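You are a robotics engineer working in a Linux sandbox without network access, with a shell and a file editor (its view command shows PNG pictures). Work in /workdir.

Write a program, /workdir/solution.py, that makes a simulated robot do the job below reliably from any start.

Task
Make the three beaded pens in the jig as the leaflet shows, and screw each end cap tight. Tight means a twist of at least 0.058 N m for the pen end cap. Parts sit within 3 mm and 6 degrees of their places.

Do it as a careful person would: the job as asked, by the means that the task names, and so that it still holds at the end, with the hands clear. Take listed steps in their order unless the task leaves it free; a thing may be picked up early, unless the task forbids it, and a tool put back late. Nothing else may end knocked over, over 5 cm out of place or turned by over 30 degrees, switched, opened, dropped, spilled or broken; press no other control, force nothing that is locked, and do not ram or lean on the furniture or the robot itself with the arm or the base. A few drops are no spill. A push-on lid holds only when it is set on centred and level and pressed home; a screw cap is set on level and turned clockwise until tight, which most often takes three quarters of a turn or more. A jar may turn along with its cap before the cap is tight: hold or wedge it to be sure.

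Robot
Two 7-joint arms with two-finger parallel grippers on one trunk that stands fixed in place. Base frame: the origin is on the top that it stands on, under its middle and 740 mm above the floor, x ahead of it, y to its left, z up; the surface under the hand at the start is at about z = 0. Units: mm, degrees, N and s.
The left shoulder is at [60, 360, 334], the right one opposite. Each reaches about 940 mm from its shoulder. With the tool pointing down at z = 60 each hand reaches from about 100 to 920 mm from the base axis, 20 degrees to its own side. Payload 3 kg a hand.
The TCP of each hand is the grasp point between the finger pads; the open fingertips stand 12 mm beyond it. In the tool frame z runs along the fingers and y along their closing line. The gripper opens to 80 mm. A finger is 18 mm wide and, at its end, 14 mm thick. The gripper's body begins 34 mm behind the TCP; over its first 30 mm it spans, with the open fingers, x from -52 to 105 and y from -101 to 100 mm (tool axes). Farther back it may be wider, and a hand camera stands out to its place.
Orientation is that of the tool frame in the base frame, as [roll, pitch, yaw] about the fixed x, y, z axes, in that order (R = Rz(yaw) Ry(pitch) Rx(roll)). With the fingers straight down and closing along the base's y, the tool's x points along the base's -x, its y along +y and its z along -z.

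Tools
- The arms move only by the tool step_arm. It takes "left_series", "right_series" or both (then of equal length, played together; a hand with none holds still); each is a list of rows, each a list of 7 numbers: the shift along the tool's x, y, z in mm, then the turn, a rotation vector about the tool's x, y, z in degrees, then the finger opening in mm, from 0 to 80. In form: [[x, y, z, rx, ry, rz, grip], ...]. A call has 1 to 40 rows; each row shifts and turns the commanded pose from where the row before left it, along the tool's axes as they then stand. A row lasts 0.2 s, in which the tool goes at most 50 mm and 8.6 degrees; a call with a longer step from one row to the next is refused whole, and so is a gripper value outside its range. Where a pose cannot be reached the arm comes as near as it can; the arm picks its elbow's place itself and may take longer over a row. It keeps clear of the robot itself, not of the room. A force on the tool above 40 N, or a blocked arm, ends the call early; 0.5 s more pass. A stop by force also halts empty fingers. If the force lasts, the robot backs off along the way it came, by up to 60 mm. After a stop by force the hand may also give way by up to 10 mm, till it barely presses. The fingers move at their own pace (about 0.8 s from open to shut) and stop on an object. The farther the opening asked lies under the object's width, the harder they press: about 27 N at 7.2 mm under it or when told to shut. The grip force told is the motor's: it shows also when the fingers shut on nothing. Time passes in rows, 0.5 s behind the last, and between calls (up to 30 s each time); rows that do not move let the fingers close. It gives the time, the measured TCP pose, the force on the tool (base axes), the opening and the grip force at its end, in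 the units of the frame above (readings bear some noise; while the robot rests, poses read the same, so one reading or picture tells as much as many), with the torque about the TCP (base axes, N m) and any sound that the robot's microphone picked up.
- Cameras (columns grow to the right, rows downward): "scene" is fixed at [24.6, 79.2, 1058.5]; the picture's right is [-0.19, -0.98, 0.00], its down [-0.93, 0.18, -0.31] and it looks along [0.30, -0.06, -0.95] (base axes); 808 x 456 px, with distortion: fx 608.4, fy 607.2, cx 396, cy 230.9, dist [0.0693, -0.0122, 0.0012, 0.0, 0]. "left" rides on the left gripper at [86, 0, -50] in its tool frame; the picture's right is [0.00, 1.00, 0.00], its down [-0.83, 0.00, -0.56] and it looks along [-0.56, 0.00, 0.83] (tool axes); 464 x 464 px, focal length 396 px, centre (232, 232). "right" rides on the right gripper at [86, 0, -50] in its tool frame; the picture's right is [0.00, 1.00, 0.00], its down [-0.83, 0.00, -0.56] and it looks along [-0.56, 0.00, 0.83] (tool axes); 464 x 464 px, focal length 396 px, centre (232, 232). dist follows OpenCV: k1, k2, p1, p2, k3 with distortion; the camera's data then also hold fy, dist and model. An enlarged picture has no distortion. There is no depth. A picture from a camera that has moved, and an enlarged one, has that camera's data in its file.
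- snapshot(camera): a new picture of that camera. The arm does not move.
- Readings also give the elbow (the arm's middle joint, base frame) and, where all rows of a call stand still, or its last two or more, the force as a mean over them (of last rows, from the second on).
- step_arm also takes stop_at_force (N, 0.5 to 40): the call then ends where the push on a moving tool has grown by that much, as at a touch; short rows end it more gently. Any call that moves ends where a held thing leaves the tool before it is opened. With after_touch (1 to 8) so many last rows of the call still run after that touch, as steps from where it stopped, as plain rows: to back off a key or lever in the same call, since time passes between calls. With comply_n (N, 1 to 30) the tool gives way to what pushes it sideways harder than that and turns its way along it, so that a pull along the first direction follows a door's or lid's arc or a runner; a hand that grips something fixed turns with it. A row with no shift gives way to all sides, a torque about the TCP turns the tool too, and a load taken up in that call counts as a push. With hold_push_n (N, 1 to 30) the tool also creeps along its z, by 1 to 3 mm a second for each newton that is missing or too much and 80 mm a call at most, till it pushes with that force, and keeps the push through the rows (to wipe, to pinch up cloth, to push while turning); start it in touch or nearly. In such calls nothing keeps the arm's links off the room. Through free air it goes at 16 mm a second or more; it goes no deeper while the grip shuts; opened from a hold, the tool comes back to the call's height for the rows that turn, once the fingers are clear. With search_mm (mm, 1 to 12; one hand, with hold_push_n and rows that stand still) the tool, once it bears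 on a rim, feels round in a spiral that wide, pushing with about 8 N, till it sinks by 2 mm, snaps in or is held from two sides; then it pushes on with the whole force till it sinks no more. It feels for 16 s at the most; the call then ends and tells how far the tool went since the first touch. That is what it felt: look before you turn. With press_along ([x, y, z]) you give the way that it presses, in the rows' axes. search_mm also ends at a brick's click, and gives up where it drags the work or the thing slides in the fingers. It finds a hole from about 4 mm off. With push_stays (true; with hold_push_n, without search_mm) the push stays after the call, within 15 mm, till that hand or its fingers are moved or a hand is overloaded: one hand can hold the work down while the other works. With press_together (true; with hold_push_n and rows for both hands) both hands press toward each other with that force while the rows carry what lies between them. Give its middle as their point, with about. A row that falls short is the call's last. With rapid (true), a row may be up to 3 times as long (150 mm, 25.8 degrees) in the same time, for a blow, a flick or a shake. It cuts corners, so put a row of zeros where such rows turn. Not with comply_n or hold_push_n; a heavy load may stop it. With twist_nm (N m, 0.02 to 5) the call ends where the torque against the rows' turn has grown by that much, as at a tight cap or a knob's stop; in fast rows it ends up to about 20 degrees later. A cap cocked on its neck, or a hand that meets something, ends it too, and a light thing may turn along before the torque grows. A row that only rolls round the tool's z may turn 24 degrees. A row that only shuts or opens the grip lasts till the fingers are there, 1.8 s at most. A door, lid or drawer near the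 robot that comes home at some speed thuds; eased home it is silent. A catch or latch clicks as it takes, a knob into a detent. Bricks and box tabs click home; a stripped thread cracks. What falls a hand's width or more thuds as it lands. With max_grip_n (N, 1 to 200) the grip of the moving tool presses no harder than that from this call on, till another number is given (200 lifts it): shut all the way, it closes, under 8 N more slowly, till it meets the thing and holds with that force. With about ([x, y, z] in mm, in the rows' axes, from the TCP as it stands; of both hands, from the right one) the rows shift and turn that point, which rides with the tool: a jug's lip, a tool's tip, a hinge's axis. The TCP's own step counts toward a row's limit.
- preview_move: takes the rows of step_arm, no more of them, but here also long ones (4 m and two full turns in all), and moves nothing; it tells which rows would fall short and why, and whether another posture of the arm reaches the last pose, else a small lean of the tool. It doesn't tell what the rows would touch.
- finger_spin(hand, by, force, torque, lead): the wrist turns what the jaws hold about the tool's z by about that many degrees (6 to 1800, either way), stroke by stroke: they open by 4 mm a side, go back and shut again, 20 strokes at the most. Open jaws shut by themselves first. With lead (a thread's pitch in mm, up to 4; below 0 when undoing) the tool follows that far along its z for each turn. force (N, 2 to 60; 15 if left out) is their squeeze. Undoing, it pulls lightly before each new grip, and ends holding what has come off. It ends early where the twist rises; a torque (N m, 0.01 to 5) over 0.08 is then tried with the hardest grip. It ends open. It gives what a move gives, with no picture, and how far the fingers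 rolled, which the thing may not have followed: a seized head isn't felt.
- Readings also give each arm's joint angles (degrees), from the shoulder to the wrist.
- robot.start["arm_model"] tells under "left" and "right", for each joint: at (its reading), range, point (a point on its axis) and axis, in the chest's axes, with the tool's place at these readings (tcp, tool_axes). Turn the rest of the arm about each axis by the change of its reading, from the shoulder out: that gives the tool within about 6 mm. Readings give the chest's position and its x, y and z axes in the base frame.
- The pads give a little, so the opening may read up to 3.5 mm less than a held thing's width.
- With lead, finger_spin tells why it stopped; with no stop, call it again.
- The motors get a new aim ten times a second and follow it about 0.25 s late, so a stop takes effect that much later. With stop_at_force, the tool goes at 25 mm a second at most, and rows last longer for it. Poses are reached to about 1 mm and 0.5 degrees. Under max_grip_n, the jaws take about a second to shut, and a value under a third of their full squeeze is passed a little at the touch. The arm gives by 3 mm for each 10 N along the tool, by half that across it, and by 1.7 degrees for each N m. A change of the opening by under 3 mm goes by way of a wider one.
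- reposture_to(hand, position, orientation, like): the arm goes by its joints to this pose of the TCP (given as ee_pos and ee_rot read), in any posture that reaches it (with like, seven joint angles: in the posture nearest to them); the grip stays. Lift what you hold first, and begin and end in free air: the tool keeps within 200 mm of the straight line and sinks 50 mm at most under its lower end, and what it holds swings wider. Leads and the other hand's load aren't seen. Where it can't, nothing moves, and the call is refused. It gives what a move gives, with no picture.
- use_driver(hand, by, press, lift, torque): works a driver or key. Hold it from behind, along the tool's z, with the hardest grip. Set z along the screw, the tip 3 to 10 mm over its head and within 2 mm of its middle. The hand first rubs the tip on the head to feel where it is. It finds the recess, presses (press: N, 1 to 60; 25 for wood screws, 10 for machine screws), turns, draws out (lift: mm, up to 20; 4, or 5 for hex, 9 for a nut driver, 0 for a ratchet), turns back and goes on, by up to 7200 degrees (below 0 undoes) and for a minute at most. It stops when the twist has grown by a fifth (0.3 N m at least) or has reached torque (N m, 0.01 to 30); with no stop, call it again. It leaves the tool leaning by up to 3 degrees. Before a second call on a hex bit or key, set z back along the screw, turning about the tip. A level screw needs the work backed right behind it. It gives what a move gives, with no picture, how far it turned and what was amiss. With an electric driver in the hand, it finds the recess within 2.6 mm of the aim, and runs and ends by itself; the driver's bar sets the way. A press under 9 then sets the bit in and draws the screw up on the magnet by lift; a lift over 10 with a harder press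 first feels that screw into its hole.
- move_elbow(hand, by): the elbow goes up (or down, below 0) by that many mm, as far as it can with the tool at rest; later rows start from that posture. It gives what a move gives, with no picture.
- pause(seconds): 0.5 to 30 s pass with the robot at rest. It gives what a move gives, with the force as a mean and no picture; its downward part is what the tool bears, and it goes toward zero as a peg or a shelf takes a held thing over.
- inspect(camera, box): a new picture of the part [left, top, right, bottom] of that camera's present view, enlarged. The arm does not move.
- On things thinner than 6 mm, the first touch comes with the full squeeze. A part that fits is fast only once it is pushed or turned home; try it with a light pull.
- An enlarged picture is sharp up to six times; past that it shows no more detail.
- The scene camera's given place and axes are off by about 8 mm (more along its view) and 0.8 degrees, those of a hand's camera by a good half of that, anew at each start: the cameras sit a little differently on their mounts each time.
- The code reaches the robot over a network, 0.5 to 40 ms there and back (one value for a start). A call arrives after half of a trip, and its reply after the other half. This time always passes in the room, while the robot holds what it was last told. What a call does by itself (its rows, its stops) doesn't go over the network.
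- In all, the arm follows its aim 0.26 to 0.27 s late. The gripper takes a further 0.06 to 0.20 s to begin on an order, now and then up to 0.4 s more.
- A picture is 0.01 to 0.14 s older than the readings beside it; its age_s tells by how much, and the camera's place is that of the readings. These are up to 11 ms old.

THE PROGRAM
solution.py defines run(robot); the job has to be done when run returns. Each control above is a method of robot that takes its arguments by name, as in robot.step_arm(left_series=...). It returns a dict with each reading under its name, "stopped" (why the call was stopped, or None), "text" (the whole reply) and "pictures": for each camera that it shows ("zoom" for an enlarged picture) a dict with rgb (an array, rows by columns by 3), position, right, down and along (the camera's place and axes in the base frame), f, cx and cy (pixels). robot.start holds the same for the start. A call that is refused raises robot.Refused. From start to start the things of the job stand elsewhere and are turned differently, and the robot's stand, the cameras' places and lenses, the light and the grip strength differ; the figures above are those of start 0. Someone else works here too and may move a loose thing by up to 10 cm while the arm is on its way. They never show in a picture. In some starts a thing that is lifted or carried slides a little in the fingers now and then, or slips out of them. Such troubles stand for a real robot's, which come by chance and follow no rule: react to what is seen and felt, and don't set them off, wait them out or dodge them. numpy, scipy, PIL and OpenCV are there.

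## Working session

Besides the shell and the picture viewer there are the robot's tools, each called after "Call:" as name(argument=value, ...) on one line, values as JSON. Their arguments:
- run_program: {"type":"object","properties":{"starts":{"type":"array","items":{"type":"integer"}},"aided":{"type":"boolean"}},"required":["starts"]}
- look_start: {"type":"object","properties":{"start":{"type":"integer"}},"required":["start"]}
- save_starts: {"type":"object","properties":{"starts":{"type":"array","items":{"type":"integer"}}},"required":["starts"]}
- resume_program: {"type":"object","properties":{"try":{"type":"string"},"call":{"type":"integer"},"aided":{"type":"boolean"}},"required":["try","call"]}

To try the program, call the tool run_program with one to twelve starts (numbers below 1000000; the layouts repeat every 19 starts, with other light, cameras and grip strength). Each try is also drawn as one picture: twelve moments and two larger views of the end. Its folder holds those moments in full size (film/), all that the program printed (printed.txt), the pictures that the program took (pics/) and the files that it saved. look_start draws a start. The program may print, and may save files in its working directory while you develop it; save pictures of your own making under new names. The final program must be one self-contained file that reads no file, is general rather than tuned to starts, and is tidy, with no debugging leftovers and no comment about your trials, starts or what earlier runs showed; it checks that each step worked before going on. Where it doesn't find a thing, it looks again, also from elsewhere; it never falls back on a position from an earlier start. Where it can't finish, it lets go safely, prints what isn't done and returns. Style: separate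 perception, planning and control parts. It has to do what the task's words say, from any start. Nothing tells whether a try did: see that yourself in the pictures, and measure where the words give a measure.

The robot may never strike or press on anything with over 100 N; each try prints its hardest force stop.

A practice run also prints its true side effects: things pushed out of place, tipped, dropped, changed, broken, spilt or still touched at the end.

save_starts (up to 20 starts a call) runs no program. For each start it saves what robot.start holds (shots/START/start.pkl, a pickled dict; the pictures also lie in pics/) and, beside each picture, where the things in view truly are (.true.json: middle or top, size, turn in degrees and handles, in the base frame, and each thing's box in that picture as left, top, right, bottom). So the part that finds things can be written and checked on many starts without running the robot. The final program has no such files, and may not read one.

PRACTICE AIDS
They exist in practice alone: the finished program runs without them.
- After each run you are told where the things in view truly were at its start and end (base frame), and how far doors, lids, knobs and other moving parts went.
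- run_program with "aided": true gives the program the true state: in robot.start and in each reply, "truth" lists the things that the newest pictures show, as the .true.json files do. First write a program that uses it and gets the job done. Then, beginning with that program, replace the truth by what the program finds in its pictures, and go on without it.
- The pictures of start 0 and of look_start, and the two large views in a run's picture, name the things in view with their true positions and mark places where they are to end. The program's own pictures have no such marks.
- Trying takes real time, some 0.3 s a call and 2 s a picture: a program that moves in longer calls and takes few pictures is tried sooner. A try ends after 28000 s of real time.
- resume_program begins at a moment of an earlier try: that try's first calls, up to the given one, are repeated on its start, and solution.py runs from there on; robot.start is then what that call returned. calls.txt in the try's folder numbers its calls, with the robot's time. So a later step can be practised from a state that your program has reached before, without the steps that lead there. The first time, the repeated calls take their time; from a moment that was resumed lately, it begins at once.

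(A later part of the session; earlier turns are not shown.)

```bash
cd /workdir && cat src/a_head.py src/b1_camera.py src/b2_fit.py src/b3_shapes.py
```

```text
"""Makes three beaded pens in their jig and screws their end caps tight.

Units are mm, degrees, N and s; places are given in the robot's base frame.
The file has four parts: perception, planning, control and the job itself.
"""
from contextlib import suppress
from dataclasses import dataclass, field, replace
from heapq import merge
from itertools import islice, product

import cv2
import numpy as np
from scipy import fft, ndimage, optimize
from scipy.spatial.transform import Rotation

UP = np.array([0.0, 0.0, 1.0])
CAMERA_AT = np.array([86.0, 0.0, -50.0])            # hand camera, tool frame; its axes are right, down, along
CAMERA_AXES = np.array([[0.0, -0.8269, -0.5623], [1.0, 0.0, 0.0], [0.0, -0.5623, 0.8269]])
CAMERA_DOWN_TILT = 34.0                             # the tool's tilt that makes it look straight down


class Setback(Exception):
    """A step did not work; it can be tried again."""


class OutOfReach(Setback):
    """The arm could not go all the way that it was told."""


def unit(v):
    v = np.asarray(v, float)
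    return v / np.sqrt((v * v).sum(-1, keepdims=True) + 1e-24)


def cross(a, b):
    a, b = np.asarray(a), np.asarray(b)
    return a[..., [1, 2, 0]] * b[..., [2, 0, 1]] - a[..., [2, 0, 1]] * b[..., [1, 2, 0]]


def wrap(angle, period=360.0):
    return (angle + period / 2) % period - period / 2


def heading(yaw):
    angle = np.radians(yaw)
    return np.stack([np.cos(angle), np.sin(angle), 0.0 * angle], -1)


def bearing(v):
    return float(np.degrees(np.arctan2(v[1], v[0])))


def turn(rotvec):
    return Rotation.from_rotvec(rotvec, degrees=True).as_matrix()


def rotvec_of(matrix):
    return Rotation.from_matrix(matrix).as_rotvec(degrees=True)


def angle_between(a, b):
    return float(np.degrees(np.arccos(np.clip(unit(a) @ unit(b), -1.0, 1.0))))


def turn_onto(a, b):
    """The least turn that takes one direction to another."""
    return turn(angle_between(a, b) * unit(cross(a, b)))


def tool_axes(yaw, tilt):
    """Tool frame with a level closing line. At tilt 0 the fingers point down and the
    camera looks toward the yaw; a positive tilt raises the camera."""
    ahead, across = heading(yaw), heading(np.add(yaw, 90))
    c, s = np.cos(np.radians(tilt))[..., None], np.sin(np.radians(tilt))[..., None]
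    return np.stack([s * UP - c * ahead, across, -c * UP - s * ahead], -1)


@dataclass(frozen=True)
class Pose:
    """A tool pose. The yaw is not wrapped, so that it also tells the way round."""
    p: np.ndarray
    yaw: float
    tilt: float = 0.0

    @property
    def R(self):
        return tool_axes(self.yaw, self.tilt)

    def shifted(self, shift):
        return replace(self, p=self.p + shift)

    def raised(self, dz):
        return self.shifted(dz * UP)

    def at_height(self, z):
        return self.raised(z - self.p[2])

    def toward(self, other, share):
        return Pose(self.p + share * (other.p - self.p), self.yaw + share * (other.yaw - self.yaw),
                    self.tilt + share * (other.tilt - self.tilt))

    def near(self, other):
        return np.linalg.norm(self.p - other.p) < 30 and abs(self.yaw - other.yaw) < 12 and abs(self.tilt - other.tilt) < 4

    @staticmethod
    def putting(point, place, yaw, tilt):
        """The pose that puts a point of the tool frame at a place."""
        return Pose(place - tool_axes(yaw, tilt) @ point, yaw, tilt)

    @staticmethod
    def looking_at(place, yaw, tilt, distance):
        return Pose.putting(CAMERA_AT + distance * CAMERA_AXES[:, 2], np.asarray(place, float), yaw, tilt)


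# ======================================================================================
# Perception: cameras
# ======================================================================================

class Camera:
    """A hand camera: how far it sits off its nominal mount (shift and turn, own axes), how
    well that is known, and how far its arm's frame lies off the common one."""

    def __init__(self):
        self.error, self.doubt, self.arm_offset = np.zeros(6), 9.0, np.zeros(3)


class View:
    """One picture together with the poses of its camera and of the tool that bears it."""

    def __init__(self, picture, camera, opening):
        self.rgb, self.camera, self.opening = np.asarray(picture["rgb"], np.uint8), camera, opening
        self.f, self.centre = float(picture["f"]), np.array([picture["cx"], picture["cy"]]) - 0.5
        u, _, vt = np.linalg.svd(np.column_stack([picture["right"], picture["down"], picture["along"]]))
        self.nominal = np.array(picture["position"], float), u @ vt
        self.place()

    def place(self):
        position, axes = self.nominal
        self.eye = position + self.camera.arm_offset + axes @ self.camera.error[:3]
        self.axes = axes @ turn(self.camera.error[3:])
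        self.tool_R = axes @ CAMERA_AXES.T
        self.tool_p = position + self.camera.arm_offset - self.tool_R @ CAMERA_AT

    def depth(self, points):
        return (np.asarray(points, float) - self.eye) @ self.axes[:, 2]

    def project(self, points):
        local = (np.asarray(points, float) - self.eye) @ self.axes
        return self.centre + self.f * local[..., :2] / np.maximum(local[..., 2:], 1.0)

    def rays(self, pixels):
        flat = (np.asarray(pixels, float) - self.centre) / self.f
        return unit(np.concatenate([flat, np.ones_like(flat[..., :1])], -1) @ self.axes.T)

    def on_level(self, pixels, z):
        rays = self.rays(pixels)
        return self.eye + rays * ((z - self.eye[2]) / np.minimum(rays[..., 2:], -1e-3))

    def shows(self, points):
        """Whether these points lie in the picture with no finger before them."""
        pixels, doubt = self.project(points), self.camera.doubt
        inside = ((pixels >= 2) & (pixels <= np.array(self.rgb.shape[1::-1]) - 3)).all(-1)
        eye, ray = (self.eye - self.tool_p) @ self.tool_R, (points - self.eye) @ self.tool_R
        inward, onward = np.maximum(-ray[..., 0], 1e-6), np.maximum(ray[..., 2], 1e-6)
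        enter = (eye[0] - 9.0 - doubt) / inward
        leave = np.minimum(np.minimum((eye[0] + 11.0) / inward, (12.0 + doubt - eye[2]) / onward), 1.0)
        return inside & ((leave < enter) | (np.abs(eye[1] + leave * ray[..., 1]) < self.opening / 2 - doubt))


def match_features(views):
    """Pairs of views with the pixels at which both show the same spots."""
    sift, found = cv2.SIFT_create(900, contrastThreshold=0.015, enable_precise_upscale=True), []
    for view in views:
        rows, columns = np.indices(view.rgb.shape[:2])
        mask = view.shows(view.eye + 400 * view.rays(np.dstack([columns, rows]))).astype(np.uint8)
        points, descriptors = sift.detectAndCompute(cv2.cvtColor(view.rgb, cv2.COLOR_RGB2GRAY), mask)
        found.append((np.array([point.pt for point in points]), descriptors))
    pairs = []
    for i, (points_i, descriptors_i) in enumerate(found):
        for j, (points_j, descriptors_j) in enumerate(found[:i]):
            if min(len(points_i), len(points_j)) < 8 or np.linalg.norm(views[i].eye - views[j].eye) < 40:
                continue
            good = np.array([(a.queryIdx, a.trainIdx) for a, b in cv2.BFMatcher().knnMatch(descriptors_i, descriptors_j, k=2)
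                             if a.distance < 0.75 * b.distance])
            if len(good) >= 6:
                pairs.append((views[i], views[j], points_i[good[:, 0]], points_j[good[:, 1]]))
    return pairs


def epipolar_errors(a, b, pixels_a, pixels_b):
    base, rays_b = unit(b.eye - a.eye), b.rays(pixels_b)
    normal_a, normal_b = cross(base, a.rays(pixels_a)), cross(base, rays_b)
    return a.f * (normal_a * rays_b).sum(1) / np.sqrt((normal_a ** 2 + normal_b ** 2).sum(1))


def triangulate(a, b, pixels_a, pixels_b):
    rays_a, rays_b = a.rays(pixels_a), b.rays(pixels_b)
    across = cross(rays_a, rays_b)
    reach = (cross(b.eye - a.eye, rays_b) * across).sum(1) / np.maximum((across ** 2).sum(1), 1e-9)
    return a.eye + rays_a * reach[:, None]


def calibrate(cameras, views):
    """Finds the two cameras' errors from spots seen in several views. Returns those spots."""
    pairs = match_features(views)
    spread = np.array(2 * [12.0, 12.0, 12.0, 1.0, 1.0, 1.0] + 3 * [0.7])

    def errors(x):
        for camera, error, sign in zip(cameras, (x[:6], x[6:12]), (0.5, -0.5)):
            camera.error, camera.arm_offset = error, sign * x[12:]
        for view in views:
            view.place()
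        return [epipolar_errors(*pair) for pair in pairs]

    x = np.zeros(15)
    for scale in (5.0, 2.0, 0.8, 0.4, 0.25):
        kept = [np.abs(error) < 4 * scale for error in errors(x)]
        pairs = [(a, b, pa[keep], pb[keep]) for (a, b, pa, pb), keep in zip(pairs, kept) if keep.sum() >= 5]
        x = optimize.least_squares(lambda x: np.concatenate([*errors(x), 0.25 * x / spread]), x,
                                   loss="soft_l1", f_scale=scale, max_nfev=4).x
    errors(x)
    for camera in cameras:
        camera.doubt = 3.0
    return np.vstack([np.zeros((0, 3))] + [triangulate(*pair) for pair in pairs])


def calibrate_near(camera, sightings, middle):
    """Refines a camera's error from close views of known places, given as (view, place,
    pixel). The places may be turned together about their middle. Returns whether they agree."""
    start, spread = np.concatenate([camera.error, camera.arm_offset, [0.0]]), np.array([3, 3, 3, 0.5, 0.5, 0.5, 2, 2, 2, 1])

    def errors(x):
        camera.error, camera.arm_offset, R = x[:6], x[6:9], turn(x[9] * UP)
        for view, _, _ in sightings:
            view.place()
        return np.concatenate([(view.project(middle + R @ (place - middle)) - pixel) * view.depth(place) / view.f
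                               for view, place, pixel in sightings] + [0.15 * (x - start) / spread])

    x = optimize.least_squares(errors, start, loss="soft_l1", f_scale=0.2).x
    agree = np.abs(errors(x)).mean() < 0.6
    errors(x if agree else start)
    camera.doubt = 0.8 if agree else camera.doubt
    return agree


def stitch(whole, quarters):
    """One fine picture from the enlarged quarters of a picture, evened out to its brightness."""
    rows = np.asarray(whole["rgb"]).shape[0] // 2
    evened = []
    for (i, j), quarter in zip(product((0, 1), repeat=2), quarters):
        wanted = np.asarray(whole["rgb"])[i * rows:(i + 1) * rows, j * rows:(j + 1) * rows].mean((0, 1))
        rgb = np.asarray(quarter["rgb"], np.float32)
        evened.append(np.clip(rgb * wanted / np.maximum(rgb.mean((0, 1)), 1.0), 0, 255).astype(np.uint8))
    return {**quarters[0], "rgb": np.vstack([np.hstack(evened[:2]), np.hstack(evened[2:])])}


# ======================================================================================
# Perception: fitting the edges of a known shape to pictures
# ======================================================================================

@dataclass
class Lines:
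    """Edge samples: places, directions, the normals of the two faces that meet there, and
    the weight of a sample when it is an outline (one face seen) or a crease (both seen)."""
    at: np.ndarray
    along: np.ndarray
    face_a: np.ndarray
    face_b: np.ndarray
    outline: np.ndarray
    crease: np.ndarray

    @staticmethod
    def through(corners, face_a, face_b, outline, crease, step=1.0):
        """Samples a chain of corners; the normals are given once or for each link."""
        corners = np.asarray(corners, float)
        links = np.diff(corners, axis=0)
        lengths = np.linalg.norm(links, axis=1)
        marks = np.concatenate([[0.0], np.cumsum(lengths)])
        count = max(1, round(marks[-1] / step))
        spots = (np.arange(count) + 0.5) * marks[-1] / count
        i = np.searchsorted(marks, spots) - 1
        faces = [np.broadcast_to(unit(face), links.shape)[i] for face in (face_a, face_b)]
        weights = [np.full(count, weight * marks[-1] / count) for weight in (outline, crease)]
        return Lines(corners[i] + unit(links[i]) * (spots - marks[i])[:, None], unit(links[i]), *faces, *weights)

    @staticmethod
    def join(parts):
        return Lines(*(np.concatenate([getattr(part, name) for part in parts]) for name in Lines.__annotations__))


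class Shape:
    """A rigid shape: convex bodies give outlines, lines give all other edges."""

    def __init__(self, bodies=(), lines=(), hides=None):
        self.bodies, self.lines, self.hides = bodies, Lines.join(lines) if lines else None, hides
        self.points = np.vstack([*bodies, *([self.lines.at] if lines else [])])

    def about(self, point):
        """The same shape with its origin at a point of it."""
        hides = self.hides and (lambda at, sight: self.hides(at + point, sight))
        return Shape([body - point for body in self.bodies], [replace(self.lines, at=self.lines.at - point)], hides)

    def edges(self, eye):
        """Places, directions and weights of the edges seen from the eye (own frame)."""
        found = [self.outline_of(body, eye) for body in self.bodies]
        if self.lines:
            lines, sight = self.lines, unit(eye - self.lines.at)
            a, b = (lines.face_a * sight).sum(1), (lines.face_b * sight).sum(1)
            weight = np.where(np.minimum(a, b) > 0.06, lines.crease, np.where(a * b < 0, lines.outline, 0.0))
            weight = weight * np.linalg.norm(cross(lines.along, sight), axis=1)
            found.append((lines.at[weight > 0], lines.along[weight > 0], weight[weight > 0]))
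        at, along, weight = (np.concatenate(column) for column in zip(*found))
        if self.hides:
            seen = ~self.hides(at, unit(eye - at))
            at, along, weight = at[seen], along[seen], weight[seen]
        return at, along, weight

    @staticmethod
    def outline_of(body, eye, step=1.0):
        sight = unit(body.mean(0) - eye)
        side = unit(cross(sight, [0.6, 0.64, 0.48]))
        flat = (body - eye) @ np.column_stack([side, cross(sight, side)]) / ((body - eye) @ sight)[:, None]
        flat *= np.linalg.norm(body.mean(0) - eye)
        loop = cv2.convexHull(flat.astype(np.float32), returnPoints=False)[:, 0]
        loop = np.append(loop, loop[0])
        marks = np.concatenate([[0.0], np.cumsum(np.linalg.norm(np.diff(flat[loop], axis=0), axis=1))])
        spots = np.arange(0.5 * step, marks[-1], step)
        i = np.searchsorted(marks, spots) - 1
        links = body[loop[i + 1]] - body[loop[i]]
        share = (spots - marks[i]) / (marks[i + 1] - marks[i])
        return body[loop[i]] + links * share[:, None], unit(links), np.full(len(spots), step)


def sample(image, pixels, border=cv2.BORDER_CONSTANT):
    pixels = np.asarray(pixels, np.float32)
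    flat = pixels.reshape(-1, pixels.shape[-2], 2) if pixels.ndim > 2 else pixels[None]
    values = cv2.remap(image, flat, None, cv2.INTER_LINEAR, borderMode=border)
    return values.reshape(pixels.shape[:-1] + image.shape[2:])


def sharp_gradients(rgb, blur=1.0, shown=None):
    """Colour gradients without the soft ones of shadows and wood grain, scaled so that 1
< truncated lines 343-367 >
...ce) + 1.25 * reach / mm_per_px), low + 24, size).astype(int)
        crop = view.rgb[low[1]:high[1], low[0]:high[0]]
        self.zoom = min(1.0, mm_per_px / self.FINEST_MM)
        self.rgb = cv2.resize(crop, None, fx=self.zoom, fy=self.zoom, interpolation=cv2.INTER_AREA)
        self.low, self.mm_per_px = low, mm_per_px / self.zoom
        self.gx, self.gy = sharp_gradients(self.rgb)

    def project(self, points):
        return (self.view.project(points) - self.low + 0.5) * self.zoom - 0.5

    def edges_of(self, shape, p, R):
        """The shape's visible edges: places in space, pixels, normals, weights."""
        at, along, weight = shape.edges(R.T @ (self.view.eye - p))
        at, along = p + at @ R.T, along @ R.T
        shown = self.view.shows(at)
        at, along, weight = at[shown], along[shown], weight[shown]
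        pixels = self.project(at)
        tangent = unit(self.project(at + 0.1 * along) - pixels)
        return at, pixels, np.column_stack([-tangent[:, 1], tangent[:, 0]]), weight

    def nearest_edges(self, pixels, normals, reach_mm):
        """For each sample the offset (mm) along its normal to the likeliest edge of the
        same direction, and how clear that edge is (0 to 1)."""
        reach = max(reach_mm / self.mm_per_px, 1.0)
        steps = np.arange(-np.ceil(2 * reach), np.ceil(2 * reach) + 0.1, 0.5 if reach < 3 else 1.0)
        spots = pixels[:, None] + steps[:, None] * normals[:, None]
        gx, gy = sample(self.gx, spots), sample(self.gy, spots)
        across = ((gx * normals[:, None, :1] + gy * normals[:, None, 1:]) ** 2).sum(2)
        total = (gx ** 2 + gy ** 2).sum(2) + 1e-9
        size = np.sqrt(across)
        before, here, after = size[:, :-2], size[:, 1:-1], size[:, 2:]
        around = ndimage.maximum_filter1d(size, int(7 / (steps[1] - steps[0])) | 1, axis=1)[:, 1:-1]
        clear = ((across / total) ** 4 * across / (across + 2.0))[:, 1:-1] * np.minimum(1.0, (here / (0.6 * around + 1e-9)) ** 2)
        clear = clear * ((here >= before) & (here >= after))
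        offset = steps[1:-1] + 0.5 * (steps[1] - steps[0]) * (after - before) / np.maximum(2 * here - before - after, 1e-6)
        worth = clear * np.exp(-0.5 * np.minimum(offset / reach, 9.0) ** 2)
        rows, best = np.arange(len(pixels)), worth.argmax(1)
        return np.where(worth[rows, best] > 0, offset[rows, best], 0.0) * self.mm_per_px, worth[rows, best]


@dataclass
class Fit:
    p: np.ndarray
    R: np.ndarray
    support: float = 0.0        # share of the shape's edges that the pictures show
    evidence: float = 0.0       # length of shown edges less that of missing ones


def refine(shape, patches, p, R, spread=(5, 5, 5, 30, 30, 30), frame=np.eye(3), reaches=(1.0, 0.7, 0.5, 0.35, 0.25, 0.2)):
    """Moves the shape onto the pictures' edges. The spread (shifts and turns about the
    frame's axes) tells how far it may be from the pose given."""
    stiffness = 1.0 / np.square(np.maximum(spread, 1e-3))
    moved = np.zeros(6)
    for reach in reaches:
        normal, right = np.diag(stiffness), -stiffness * moved
        for patch in patches:
            at, pixels, normals, weight = patch.edges_of(shape, p, R)
            if len(at):
                offset, worth = patch.nearest_edges(pixels, normals, reach)
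                view = patch.view
                flat = (view.project(at) - view.centre) / view.f
                pull = np.column_stack([normals, -(normals * flat).sum(1)]) @ view.axes.T
                pull *= (view.f * patch.zoom * patch.mm_per_px / view.depth(at))[:, None]
                slope = np.hstack([pull @ frame, np.radians(cross(at - p, pull)) @ frame])
                trust = weight * worth / 0.3 ** 2
                normal, right = normal + slope.T @ (slope * trust[:, None]), right + slope.T @ (trust * offset)
        step = np.linalg.solve(normal, right)
        moved += step
        p, R = p + frame @ step[:3], turn(frame @ step[3:]) @ R
    return judge(shape, patches, p, R)


def judge(shape, patches, p, R, reach=0.22):
    shown = total = 0.0
    for patch in patches:
        _, pixels, normals, weight = patch.edges_of(shape, p, R)
        if len(weight):
            shown += weight @ patch.nearest_edges(pixels, normals, reach)[1]
            total += weight.sum()
    return Fit(p, R, shown / max(total, 1e-6), (shown - 0.35 * total) / len(patches))


def best_fit(shape, patches, starts, **how):
    return max((refine(shape, patches, p, R, **how) for p, R in starts), key=lambda fit: fit.evidence)


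def search(shape, patches, p, turns, shifts, keep):
    """Tries each of the turns at each of the shifts from p. Returns the best poses."""
    scores = np.zeros((len(turns), len(shifts)))
    for patch in patches:
        shrink = min(1.0, patch.mm_per_px / 0.45)
        field_ = edge_field(patch.gx, patch.gy)
        coarse = cv2.resize(np.dstack([field_.real, field_.imag]).astype(np.float32), None, fx=shrink, fy=shrink,
                            interpolation=cv2.INTER_AREA)
        coarse = cv2.GaussianBlur(coarse, (0, 0), 0.9) * max(1.0, 0.6 / shrink)
        moves = np.round((patch.project(p + shifts) - patch.project(p)) * shrink).astype(int)
        pad = np.abs(moves).max() + 1
        padded = np.pad(coarse[..., 0] + 1j * coarse[..., 1], pad).astype(np.complex64)
        moves, which = np.unique(moves @ [1, padded.shape[1]], return_inverse=True)
        for k, R in enumerate(turns):
            _, pixels, normals, weight = patch.edges_of(shape, p, R)
            cells = np.clip(np.round((pixels + 0.5) * shrink - 0.5).astype(int), 0, np.array(coarse.shape[1::-1]) - 1) + pad
            wanted = (weight * (normals[:, 0] - 1j * normals[:, 1]) ** 2).astype(np.complex64)
            found = np.einsum("i,ij", wanted, padded.ravel()[(cells @ [1, padded.shape[1]])[:, None] + moves])
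            scores[k] += (found.real - 0.2 * weight.sum())[which]
    return [(p + shifts[scores[k].argmax()], turns[k]) for k in np.argsort(-scores.max(1))[:keep]]


def shift_grid(reach, step, heights):
    across = np.arange(-reach, reach + 1e-6, step)
    return np.array(np.meshgrid(across, across, heights)).reshape(3, -1).T


# ======================================================================================
# Perception: the shapes of the things
# ======================================================================================

BOARD_TOP, HOLDER_TOP, PLATE_TOP, SOCKET_TOP = 8.0, 38.0, 12.0, 48.0
LEAFLET_HALF, LEAFLET_TOP, LEAFLET_SLOPE = 210.0, 265.0, 1.732
BARREL_HALF, COLLAR_TOP, BODY_BELOW = 69.0, 11.0, 26.0                          # from a barrel's middle
SOCKETS_AT = np.array([[u, 8.0, SOCKET_TOP] for u in (-60.0, 0.0, 60.0)])       # in the jig's frame
LABELS_AT = np.array([[u, -27.0, PLATE_TOP] for u in (-60.0, 0.0, 60.0)])
HOLDERS_AT = np.array([[45.0, v, BOARD_TOP] for v in (-60.0, 0.0, 60.0)])       # in the barrel board's frame
PEGS_AT = np.array([[u, v, BOARD_TOP] for u in (-60.0, 0.0, 60.0) for v in (-84.0, -28.0, 28.0, 84.0)])


def circle(radius, z, sides=24, start=0.0):
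    angles = np.radians(start + 360.0 * np.arange(sides + 1) / sides)
    return np.column_stack([radius * np.cos(angles), radius * np.sin(angles), np.full(sides + 1, float(z))])


def turned_body(profile, sides=32):
    return np.vstack([circle(radius, z, sides)[:-1] for radius, z in profile])


def ring(radius, z, slope_a, slope_b, crease, outline=0.0, sides=24):
    """A circular edge between two faces whose normals rise by the slopes given."""
    outward = circle(1.0, 0.0, sides, 180.0 / sides)[:-1]
    faces = [outward * np.cos(np.radians(slope)) + UP * np.sin(np.radians(slope)) for slope in (slope_a, slope_b)]
    return Lines.through(circle(radius, z, sides), *faces, outline, crease)


def ridges(low, high, sides, crease, outline=0.0):
    """The lengthwise edges of a faceted body between two (radius, z) levels."""
    slope = np.arctan2(low[0] - high[0], high[1] - low[1])
    faces = circle(np.cos(slope), np.sin(slope), sides, -180.0 / sides)
    return [Lines.through([a, b], faces[i], faces[i + 1], outline, crease)
            for i, (a, b) in enumerate(zip(circle(*low, sides)[:-1], circle(*high, sides)[:-1]))]


def round_bead_shape():
    profile = [(8.25 * np.cos(a), 8.25 * np.sin(a)) for a in np.radians(np.linspace(-64, 64, 17))]
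    holes = [ring(radius, end * z, end * 90, end * 90, weight)
             for end in (-1, 1) for radius, z, weight in ((2.3, 6.0, 0.8), (3.4, 7.6, 0.8))]
    return Shape([turned_body(profile)], holes)


def wooden_bead_shape():
    profile = [(9.0 - 2.0 * (z / 11) ** 2, z) for z in np.linspace(-11, 11, 9)]
    ends = [edge for end in (-1, 1) for edge in (ring(7.0, end * 11, end * 90, end * 20, 1.0),
                                                 ring(3.35, end * 11, end * 90, end * 90, 1.5))]
    return Shape([turned_body(profile)], ends)


def lantern_shape():
    band, tip = (10.45, 4.05), (5.25, 10.8)
    lines = ridges((band[0], -band[1]), band, 8, 0.5) + ridges(band, tip, 8, 0.5)
    lines += ridges((tip[0], -tip[1]), (band[0], -band[1]), 8, 0.5)
    for end in (-1, 1):
        lines += [ring(band[0], end * band[1], 0, end * 37, 0.5, sides=8), ring(tip[0], end * tip[1], end * 37, end * 90, 1.0, sides=8),
                  ring(3.2, end * tip[1], end * 90, end * 90, 1.0, sides=8)]
    return Shape([turned_body([(radius, end * z) for end in (-1, 1) for radius, z in (band, tip)], 8)], lines)


def cap_shape():
    profile = [(6.35, -7.5), (6.35, 3.7), (3.95, 6.5), (1.6, 7.2), (0.1, 7.4)]
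    return Shape([turned_body(profile)], [ring(6.35, 3.7, 0, 45, 1.0), ring(6.35, 1.0, 0, 0, 0.6), ring(3.95, 6.5, 45, 72, 0.8),
                                          ring(6.35, -7.5, 0, -90, 1.0), ring(3.0, -7.5, -90, -90, 1.0)])


def daisy_shape():
    """The hole runs along z and the faces look along y."""
    half = 4.8

    def petal_radius(angle):
        return 9.05 + 2.3 * np.abs(np.cos(4 * angle))

    def hides(at, sight):
        x, y, z = np.moveaxis(at[:, None] + sight[:, None] * np.array([1.5, 3.0, 5.0, 8.0])[:, None], 2, 0)
        return ((np.abs(y) < half - 0.2) & (np.hypot(x, z) < petal_radius(np.arctan2(z, x)) - 0.5)).any(1)

    angles = np.radians(np.linspace(0, 360, 97))
    rim = petal_radius(angles)[:, None] * np.column_stack([np.cos(angles), 0 * angles, np.sin(angles)])
    rim[:, 2] = np.clip(rim[:, 2], -11, 11)
    face = np.array([0.0, 1.0, 0.0])
    sides = unit(cross(face, np.diff(rim, axis=0)))
    lines = [Lines.through([corner - half * face, corner + half * face], sides[i - 1], sides[i], *((0.0, 0.3) if i % 12 == 6 else (1.0, 0.0)))
             for i, corner in enumerate(rim[:-1])]
    for end in (-1, 1):
        lines += [Lines.through(rim + end * half * face, end * face, sides, 1.0, 0.45),
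                  Lines.through(circle(3.7, end * half)[:, [0, 2, 1]], end * face, end * face, 0.0, 0.8),
                  ring(2.2, end * 10.75, end * 90, end * 90, 2.5)]
    return Shape(lines=lines, hides=hides)


def barrel_shape(sunk=0.0, beaded=0.0):
    """About its middle; a corner points along x. It may stand in a hole that deep and carry
    beads that high."""
    def hides(at, sight):
        rises = np.array([[0.0], [0.15], [0.3], [0.5], [0.75], [1.0]]) * (COLLAR_TOP + beaded - at[:, 2])
        ahead = at + sight * (rises / np.maximum(sight[:, 2], 0.05))[..., None]
        within = np.hypot(ahead[..., 0], ahead[..., 1]) < 9.0
        return (within & (ahead[..., 2] >= COLLAR_TOP) & (rises > 0)).any(0)

    foot, shoulder = (6.35, max(sunk - BARREL_HALF, -55.0)), (6.35, 6.1)
    bodies = [turned_body([(1.5, COLLAR_TOP + 2), (1.5, BARREL_HALF - 1.1), (0.7, BARREL_HALF)], 16),
              turned_body([(5.77, 6.1), (5.77, 9.7), (4.9, COLLAR_TOP)])]
    lines = [*ridges(foot, shoulder, 6, 0.5, 1.0), ring(*shoulder, 0, 90, 1.0, sides=6),
             ring(4.9, COLLAR_TOP, 40, 90, 0.7), ring(0.7, BARREL_HALF, 55, 90, 2.0, sides=12)]
    if not sunk:
        bodies.append(turned_body([(3.6, -60.5), (0.7, -BARREL_HALF)], 16))
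        lines += [ring(*foot, 0, -30, 0.5, 1.5, sides=6), ring(4.0, -60.0, -20, -60, 0.0, 1.5)]
    return Shape(bodies, lines, hides if beaded else None)


def directions(step, lowest):
    """Frames whose z axes cover the sphere from straight up down to the given tilt."""
    frames = []
    for tilt in np.arange(0.0, lowest + 1, step):
        span = 180.0 if tilt == lowest == 90 else 360.0
        count = max(1, round(span * np.sin(np.radians(tilt)) / step))
        frames += [turn(tilt * heading(yaw)) for yaw in np.arange(count) * span / count]
    return frames


def leaning(*ways):
    """Frames whose z axes lean by each tilt given, toward yaws so far apart."""
    return [turn(tilt * heading(yaw)) for tilt, step in ways for yaw in np.arange(0.0, 360.0, step)]


def spun(frames, angles):
    return [frame @ turn(angle * UP) for frame in frames for angle in angles]


def daisy_turns(step, rolls):
    """Standing on its petals, leaning or flat; turned by half a petal or more about its face's middle."""
    ways = [(0, step, rolls), (30, 2 * step, rolls[:2]), (60, 2 * step, rolls[:2]), (90, 180, np.arange(0, rolls[-1] + 12, 11.25))]
    return [turn(yaw * UP) @ turn([lean, 0, 0]) @ turn([0, roll, 0])
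            for lean, every, some in ways for yaw in range(0, 360 if lean % 90 else 180, every) for roll in some]


def rectangle(half_x, half_y, z, centre=(0.0, 0.0)):
    return np.array([[centre[0] + sx * half_x, centre[1] + sy * half_y, z] for sx, sy in ((1, -1), (1, 1), (-1, 1), (-1, -1), (1, -1))])


def slab(half_x, half_y, top):
    outward = circle(1.0, 0.0, 4)[:-1]
    return Lines.through(rectangle(half_x, half_y, top), UP, outward, 1.0, 0.7, step=3.0)


def printed(corners):
    return Lines.through(corners, UP, UP, 0.0, 1.0, step=3.0)


def board_shape(half_x, half_y):
    return Shape(lines=[slab(half_x, half_y, BOARD_TOP), printed(rectangle(half_x - 8, half_y - 8, BOARD_TOP))])


def socket_shape():
    """About the middle of its mouth; a corner points along x."""
    low, high = (11.8, PLATE_TOP - SOCKET_TOP), (11.8, 0.0)
    return Shape(lines=[*ridges(low, high, 6, 0.4, 1.0), ring(*high, 0, 90, 1.0, 1.0, sides=6), ring(*low, 0, -90, 0.0, 0.4, sides=6)])


def jig_shape():
    return Shape(lines=[slab(95.0, 42.5, PLATE_TOP)] + [printed(rectangle(18.0, 8.0, PLATE_TOP, at[:2])) for at in LABELS_AT])


def leaflet_shape():
    """About the middle of the foot of its face, which leans back along x."""
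    top = np.array([LEAFLET_TOP / LEAFLET_SLOPE, 0.0, LEAFLET_TOP])
    side, face = np.array([0.0, 1.0, 0.0]), [-LEAFLET_SLOPE, 0.0, 1.0]
    paper = [top - LEAFLET_HALF * side, -LEAFLET_HALF * side, LEAFLET_HALF * side, top + LEAFLET_HALF * side]
    frames = [[y * side + 0.04 * top, y * side + 0.85 * top] for y in (10.0 - LEAFLET_HALF, LEAFLET_HALF - 10.0)]
    return Shape(lines=[Lines.through(corners, face, face, 0.0, 1.0, step=3.0) for corners in [paper, *frames]])
```

```bash
cd /workdir && cat src/b4_scene.py
```

```text
# ======================================================================================
# Perception: what is known of the scene
# ======================================================================================

@dataclass(frozen=True, eq=False)
class Kind:
    """A kind of part. Its own z runs along its hole, or along a barrel toward the rod's tip."""
    name: str
    shape: Shape
    turns: tuple                # the ways it may lie: roughly, and finely
    radius: float
    length: float
    colours: tuple
    period: float = 0.0         # it looks the same when turned by this much; 0 if round
    flats: tuple = ()           # the bearings, in its own frame, across which it can be gripped; () for any
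    reversible: bool = True


ROUND = Kind("round bead", round_bead_shape(), (directions(45, 90), directions(15, 90)), 8.25, 15.0,
             ("red", "orange", "yellow", "green", "blue", "purple", "pink", "black"))
WOODEN = Kind("wooden bead", wooden_bead_shape(), (directions(30, 90), directions(18, 90)), 9.0, 22.0, ("brown",))
LANTERN = Kind("lantern bead", lantern_shape(), tuple(spun(directions(step, 90), (0, 15, 30)) for step in (45, 18)), 10.5, 22.0,
               ("gold",), 45.0, (22.5, 67.5, 112.5, 157.5))
DAISY = Kind("daisy bead", daisy_shape(), (daisy_turns(15, (0, 22.5)), daisy_turns(10, np.arange(0, 180, 22.5))), 11.3, 22.0,
             ("white",), 180.0, (90.0, 0.0))
CAP = Kind("end cap", cap_shape(), (leaning((0, 360), (45, 60), (90, 12), (160, 45)), directions(18, 180)), 6.35, 15.0, ("chrome",), reversible=False)
BARREL = Kind("barrel", barrel_shape(), (), 6.65, 2 * BARREL_HALF, ("pink", "teal", "black"), 60.0, reversible=False)


@dataclass(frozen=True, eq=False)
class Flat:
    """A flat piece of furniture: its looks, the yaws that it may have, and its size."""
    shape: Shape
    yaws: range
    half: tuple
    top: float


PEG_BOARD = Flat(board_shape(100, 120), range(-90, 90, 3), (100, 120), BOARD_TOP)
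BARREL_BOARD = Flat(board_shape(100, 100), range(-45, 45, 3), (100, 100), BOARD_TOP)
JIG = Flat(jig_shape(), range(0, 360, 4), (95, 42.5), PLATE_TOP)
FLATS = (PEG_BOARD, BARREL_BOARD, JIG)

COLOURS = {  # hue, its spread, then the ranges of saturation and value
    "red": (-4, 7, 0.5, 1.0, 0.3, 1.0), "orange": (33, 7, 0.4, 1.0, 0.45, 1.0), "yellow": (51, 7, 0.3, 1.0, 0.45, 1.0),
    "green": (146, 12, 0.3, 1.0, 0.25, 1.0), "teal": (168, 16, 0.15, 1.0, 0.2, 1.0), "blue": (206, 12, 0.3, 1.0, 0.3, 1.0),
    "purple": (283, 14, 0.3, 1.0, 0.25, 1.0), "pink": (333, 13, 0.12, 0.62, 0.45, 1.0), "black": (0, 999, 0.0, 0.6, 0.0, 0.18),
    "brown": (20, 12, 0.1, 0.8, 0.12, 0.75), "gold": (39, 10, 0.35, 0.95, 0.35, 1.0), "white": (0, 999, 0.0, 0.25, 0.55, 1.0),
    "chrome": (0, 999, 0.0, 0.45, 0.25, 1.0)}


def colour_at(views, place, radius):
    """Hue, saturation and value of what the views show round a place."""
    spots = shift_grid(radius, radius / 4, [0.0])[:, :2]
    spots = spots[np.hypot(*spots.T) <= radius]
    rgb = np.median([sample(view.rgb, view.project(place + spots @ view.axes.T[:2])) for view in views], axis=(0, 1))
    return cv2.cvtColor(np.float32([[rgb / 255]]), cv2.COLOR_RGB2HSV)[0, 0]


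def colour_misfit(hsv, name):
    """About 1 at the edge of what passes for the named colour."""
    hue, spread, *ranges = COLOURS[name]
    beyond = np.abs(hsv[..., 1:] - np.clip(hsv[..., 1:], ranges[::2], ranges[1::2])) / 0.06
    return np.sqrt((wrap(hsv[..., 0] - hue) / spread) ** 2 + (beyond ** 2).sum(-1))


@dataclass(frozen=True)
class Column:
    """An obstacle that stands on the table: a rectangle grown by a radius, up to a top
    that may rise along its own x."""
    at: np.ndarray
    top: float
    radius: float = 0.0
    half: tuple = (0.0, 0.0)
    yaw: float = 0.0
    slope: float = 0.0

    def distance(self, points):
        (c, s, _), dx, dy = heading(self.yaw), points[..., 0] - self.at[0], points[..., 1] - self.at[1]
        x = c * dx + s * dy
        u, v = np.abs(x) - self.half[0], np.abs(c * dy - s * dx) - self.half[1]
        beside = np.hypot(np.maximum(u, 0), np.maximum(v, 0)) + np.minimum(np.maximum(u, v), 0) - self.radius
        above = (points[..., 2] - self.top - self.slope * np.clip(x, -self.half[0], self.half[0])) / np.hypot(1, self.slope)
        return np.hypot(np.maximum(beside, 0), np.maximum(above, 0)) + np.minimum(np.maximum(beside, above), 0)


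UNSEEN = [Column(np.array([300.0, 0.0]), 170.0, 0.0, (300.0, 800.0)),       # what to keep above before anything is known
          Column(np.array([750.0, 0.0]), 275.0, 0.0, (250.0, 800.0))]


def distance_to(columns, points, horizon=60.0):
    """How far each point is from the nearest column, up to the horizon."""
    flat = points.reshape(-1, 3)
    low, high = flat.min(0), flat.max(0)
    nearest = np.full(points.shape[:-1], horizon, np.float32)
    for column in columns:
        gap = np.linalg.norm(np.clip(column.at[:2], low[:2], high[:2]) - column.at[:2]) - np.hypot(*column.half) - column.radius
        if max(gap, low[2] - column.top - column.slope * column.half[0]) < horizon:
            nearest = np.minimum(nearest, column.distance(points))
    return nearest


def in_sight(columns, eye, place, girth=4.0, skip=14.0):
    steps = np.arange(skip, max(np.linalg.norm(eye - place) - 20, skip + 1), 4.0)
    return distance_to(columns, place + steps[:, None] * unit(eye - place), 2 * girth + 1).min() > girth


@dataclass(eq=False)
class Part:
    kind: Kind
    p: np.ndarray
    R: np.ndarray
    hsv: np.ndarray
    support: float = 0.0
    sunk: float = 0.0           # how deep a barrel stands in a hole
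    examined: bool = False      # whether it has been seen from close by

    @property
    def axis(self):
        return self.R[:, 2]

    @property
    def tip(self):
        return self.p + self.kind.length / 2 * self.axis

    @property
    def ends(self):
        return np.array([2 * self.p - self.tip, self.tip])

    @property
    def sure(self):
        return self.kind is BARREL or self.support > 0.48

    @property
    def lean(self):
        """How far it is from standing upright."""
        angle = angle_between(self.axis, UP)
        return min(angle, 180 - angle) if self.kind.reversible else angle

    @property
    def unrest(self):
        """How far it is from the way it rests on the table."""
        return abs(90 - self.lean) if self.kind is BARREL else self.lean

    @property
    def shape(self):
        return barrel_shape(self.sunk) if self.sunk else self.kind.shape

    def carried(self, p, R):
        """The part as it lies when its frame of reference is at that pose."""
        return replace(self, p=p + R @ self.p, R=R @ self.R)

    def seen_from(self, p, R):
        return replace(self, p=(self.p - p) @ R, R=R.T @ self.R)

    def columns(self):
        points = self.p + self.kind.shape.points @ self.R.T
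        if self.sunk:
            return [Column(self.p, self.p[2] + COLLAR_TOP, 8.0), Column(self.tip, self.tip[2], 2.0)]
        centre, size, yaw = cv2.minAreaRect(points[:, :2].astype(np.float32))
        radius = 0.5 * min(size) * (1.0 if self.kind is ROUND or self.axis[2] > 0.95 else 0.4)
        return [Column(np.array(centre), points[:, 2].max(), radius, (size[0] / 2 - radius, size[1] / 2 - radius), yaw)]


@dataclass(eq=False)
class Pen:
    """One of the jig's three places and what has been put there, from the barrel up."""
    colour: str
    index: int
    stack: list = field(default_factory=list)
    barrel: Part = None

    @property
    def beaded(self):
        return sum(kind.length for kind in self.stack if kind not in (BARREL, CAP))

    def seat(self, kind, below=None):
        """How far above the barrel's middle a part's middle lies, on top of all or of so many parts."""
        return BARREL_HALF + 1.0 if kind is CAP else COLLAR_TOP + sum(bead.length for bead in self.stack[1:below]) + kind.length / 2


@dataclass(eq=False)
class Scene:
    fixed: list                 # the robot's own feet
    peg_board: Fit = None
    barrel_board: Fit = None
    jig: Fit = None
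    leaflet: Fit = None
    pens: list = field(default_factory=list)
    parts: list = field(default_factory=list)

    def socket(self, pen):
        return self.jig.p + self.jig.R @ SOCKETS_AT[pen.index]

    def holders(self):
        return self.barrel_board.p + HOLDERS_AT @ self.barrel_board.R.T

    def holes(self):
        """Where a loose barrel may stand, in a holder or an empty socket: its foot, its yaw and the hole's depth."""
        depth = SOCKET_TOP - PLATE_TOP
        return ([(foot, bearing(self.barrel_board.R[:, 0]), HOLDER_TOP - BOARD_TOP) for foot in self.holders()]
                + [(self.socket(pen) - depth * UP, bearing(self.jig.R[:, 1]), depth) for pen in self.pens if not pen.barrel])

    @property
    def flats(self):
        return [self.peg_board, self.barrel_board, self.jig]

    def slabs(self):
        return [Column(fit.p, model.top, 0.0, model.half, bearing(fit.R[:, 0])) for fit, model in zip(self.flats, FLATS) if fit]

    def shift(self, index, new):
        """Notes that one of the flat things has been moved, with what stands on it."""
        old, slab = self.flats[index], self.slabs()[index]
        for part in self.parts + [pen.barrel for pen in self.pens if pen.barrel]:
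            if slab.distance(part.p * [1, 1, 0]) < 0:
                moved = part.seen_from(old.p, old.R).carried(new.p, new.R)
                part.p, part.R = moved.p, moved.R
        old.p, old.R = new.p, new.R

    def level(self, place):
        """The height of what one would stand a thing on there."""
        return max([slab.top for slab in self.slabs() if slab.distance(place * [1, 1, 0]) < 0], default=0.0)

    def is_open(self, place):
        """Whether a loose part could lie there."""
        return 30 < place[0] < 720 and distance_to(self.fixed, place) > 0

    def pegs(self):
        pegs = self.peg_board.p + PEGS_AT @ self.peg_board.R.T
        pins = self.barrel_board.p + (HOLDERS_AT * [-1, 1, 1]) @ self.barrel_board.R.T
        return ([Column(at, 13.0, 4.8) for at in pegs] + [Column(at, 27.0, 1.8) for at in pegs]
                + [Column(at, 14.0, 1.5) for at in pins])

    def tall_furniture(self):
        run, yaw = LEAFLET_TOP / LEAFLET_SLOPE, bearing(self.leaflet.R[:, 0])
        return [*self.fixed, *(Column(at, HOLDER_TOP, 12.0) for at in self.holders()),
                *(Column(self.socket(pen), SOCKET_TOP, 12.0) for pen in self.pens),
                Column(self.leaflet.p + run / 2 * heading(yaw), LEAFLET_TOP / 2, 0.0, (run / 2, LEAFLET_HALF + 5), yaw, LEAFLET_SLOPE),
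                Column(self.leaflet.p + (run + 20) * heading(yaw), LEAFLET_TOP, 0.0, (22, LEAFLET_HALF + 5), yaw)]

    def pen_columns(self, pen):
        if not pen.barrel:
            return []
        top = pen.barrel.p[2] + COLLAR_TOP + pen.beaded
        capped = [Column(pen.barrel.tip, pen.barrel.tip[2] + 11, 7.0)]
        return pen.barrel.columns() + [Column(pen.barrel.p, top, 12.0)] * (pen.beaded > 0) + capped * (CAP in pen.stack)

    def obstacles(self, but=None):
        """Everything that stands on the table and its slabs, but for the given part."""
        if not self.pens:
            return [*self.fixed, *UNSEEN]
        return [*self.pegs(), *self.tall_furniture(),
                *(column for part in self.parts if part is not but and part.sure for column in part.columns()),
                *(column for pen in self.pens for column in self.pen_columns(pen))]

    def screens(self, but=None):
        """The obstacles that are tall enough to hide a part."""
        return [column for column in self.obstacles(but) if column.top > 35]

    def candidates(self, kind, colour):
        """The loose parts that pass for what is asked, the likeliest first."""
        parts = sorted((part for part in self.parts if part.kind is kind), key=lambda part: -part.support)
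        if len(kind.colours) == 1 or not parts:
            return parts
        misfits, limit = np.array([[colour_misfit(part.hsv, name) for name in kind.colours] for part in parts]), 4.0 if kind is BARREL else 2.5
        rows, columns = optimize.linear_sum_assignment(np.minimum(misfits, limit + 0.5) ** 2 - [[part.support] for part in parts])
        return [parts[i] for i, j in zip(rows, columns) if kind.colours[j] == colour and misfits[i, j] < limit]

    def lookalikes(self, kind, colour):
        """The parts that have only been seen from afar and may yet be what is asked."""
        def may_be(part):
            if BARREL in (kind, part.kind):
                return part.kind is kind
            return colour_misfit(part.hsv, colour) < 2.5 or min(colour_misfit(part.hsv, name) for name in part.kind.colours) > 1.6

        return sorted((part for part in self.parts if not part.examined and may_be(part)), key=lambda part: colour_misfit(part.hsv, colour))
```

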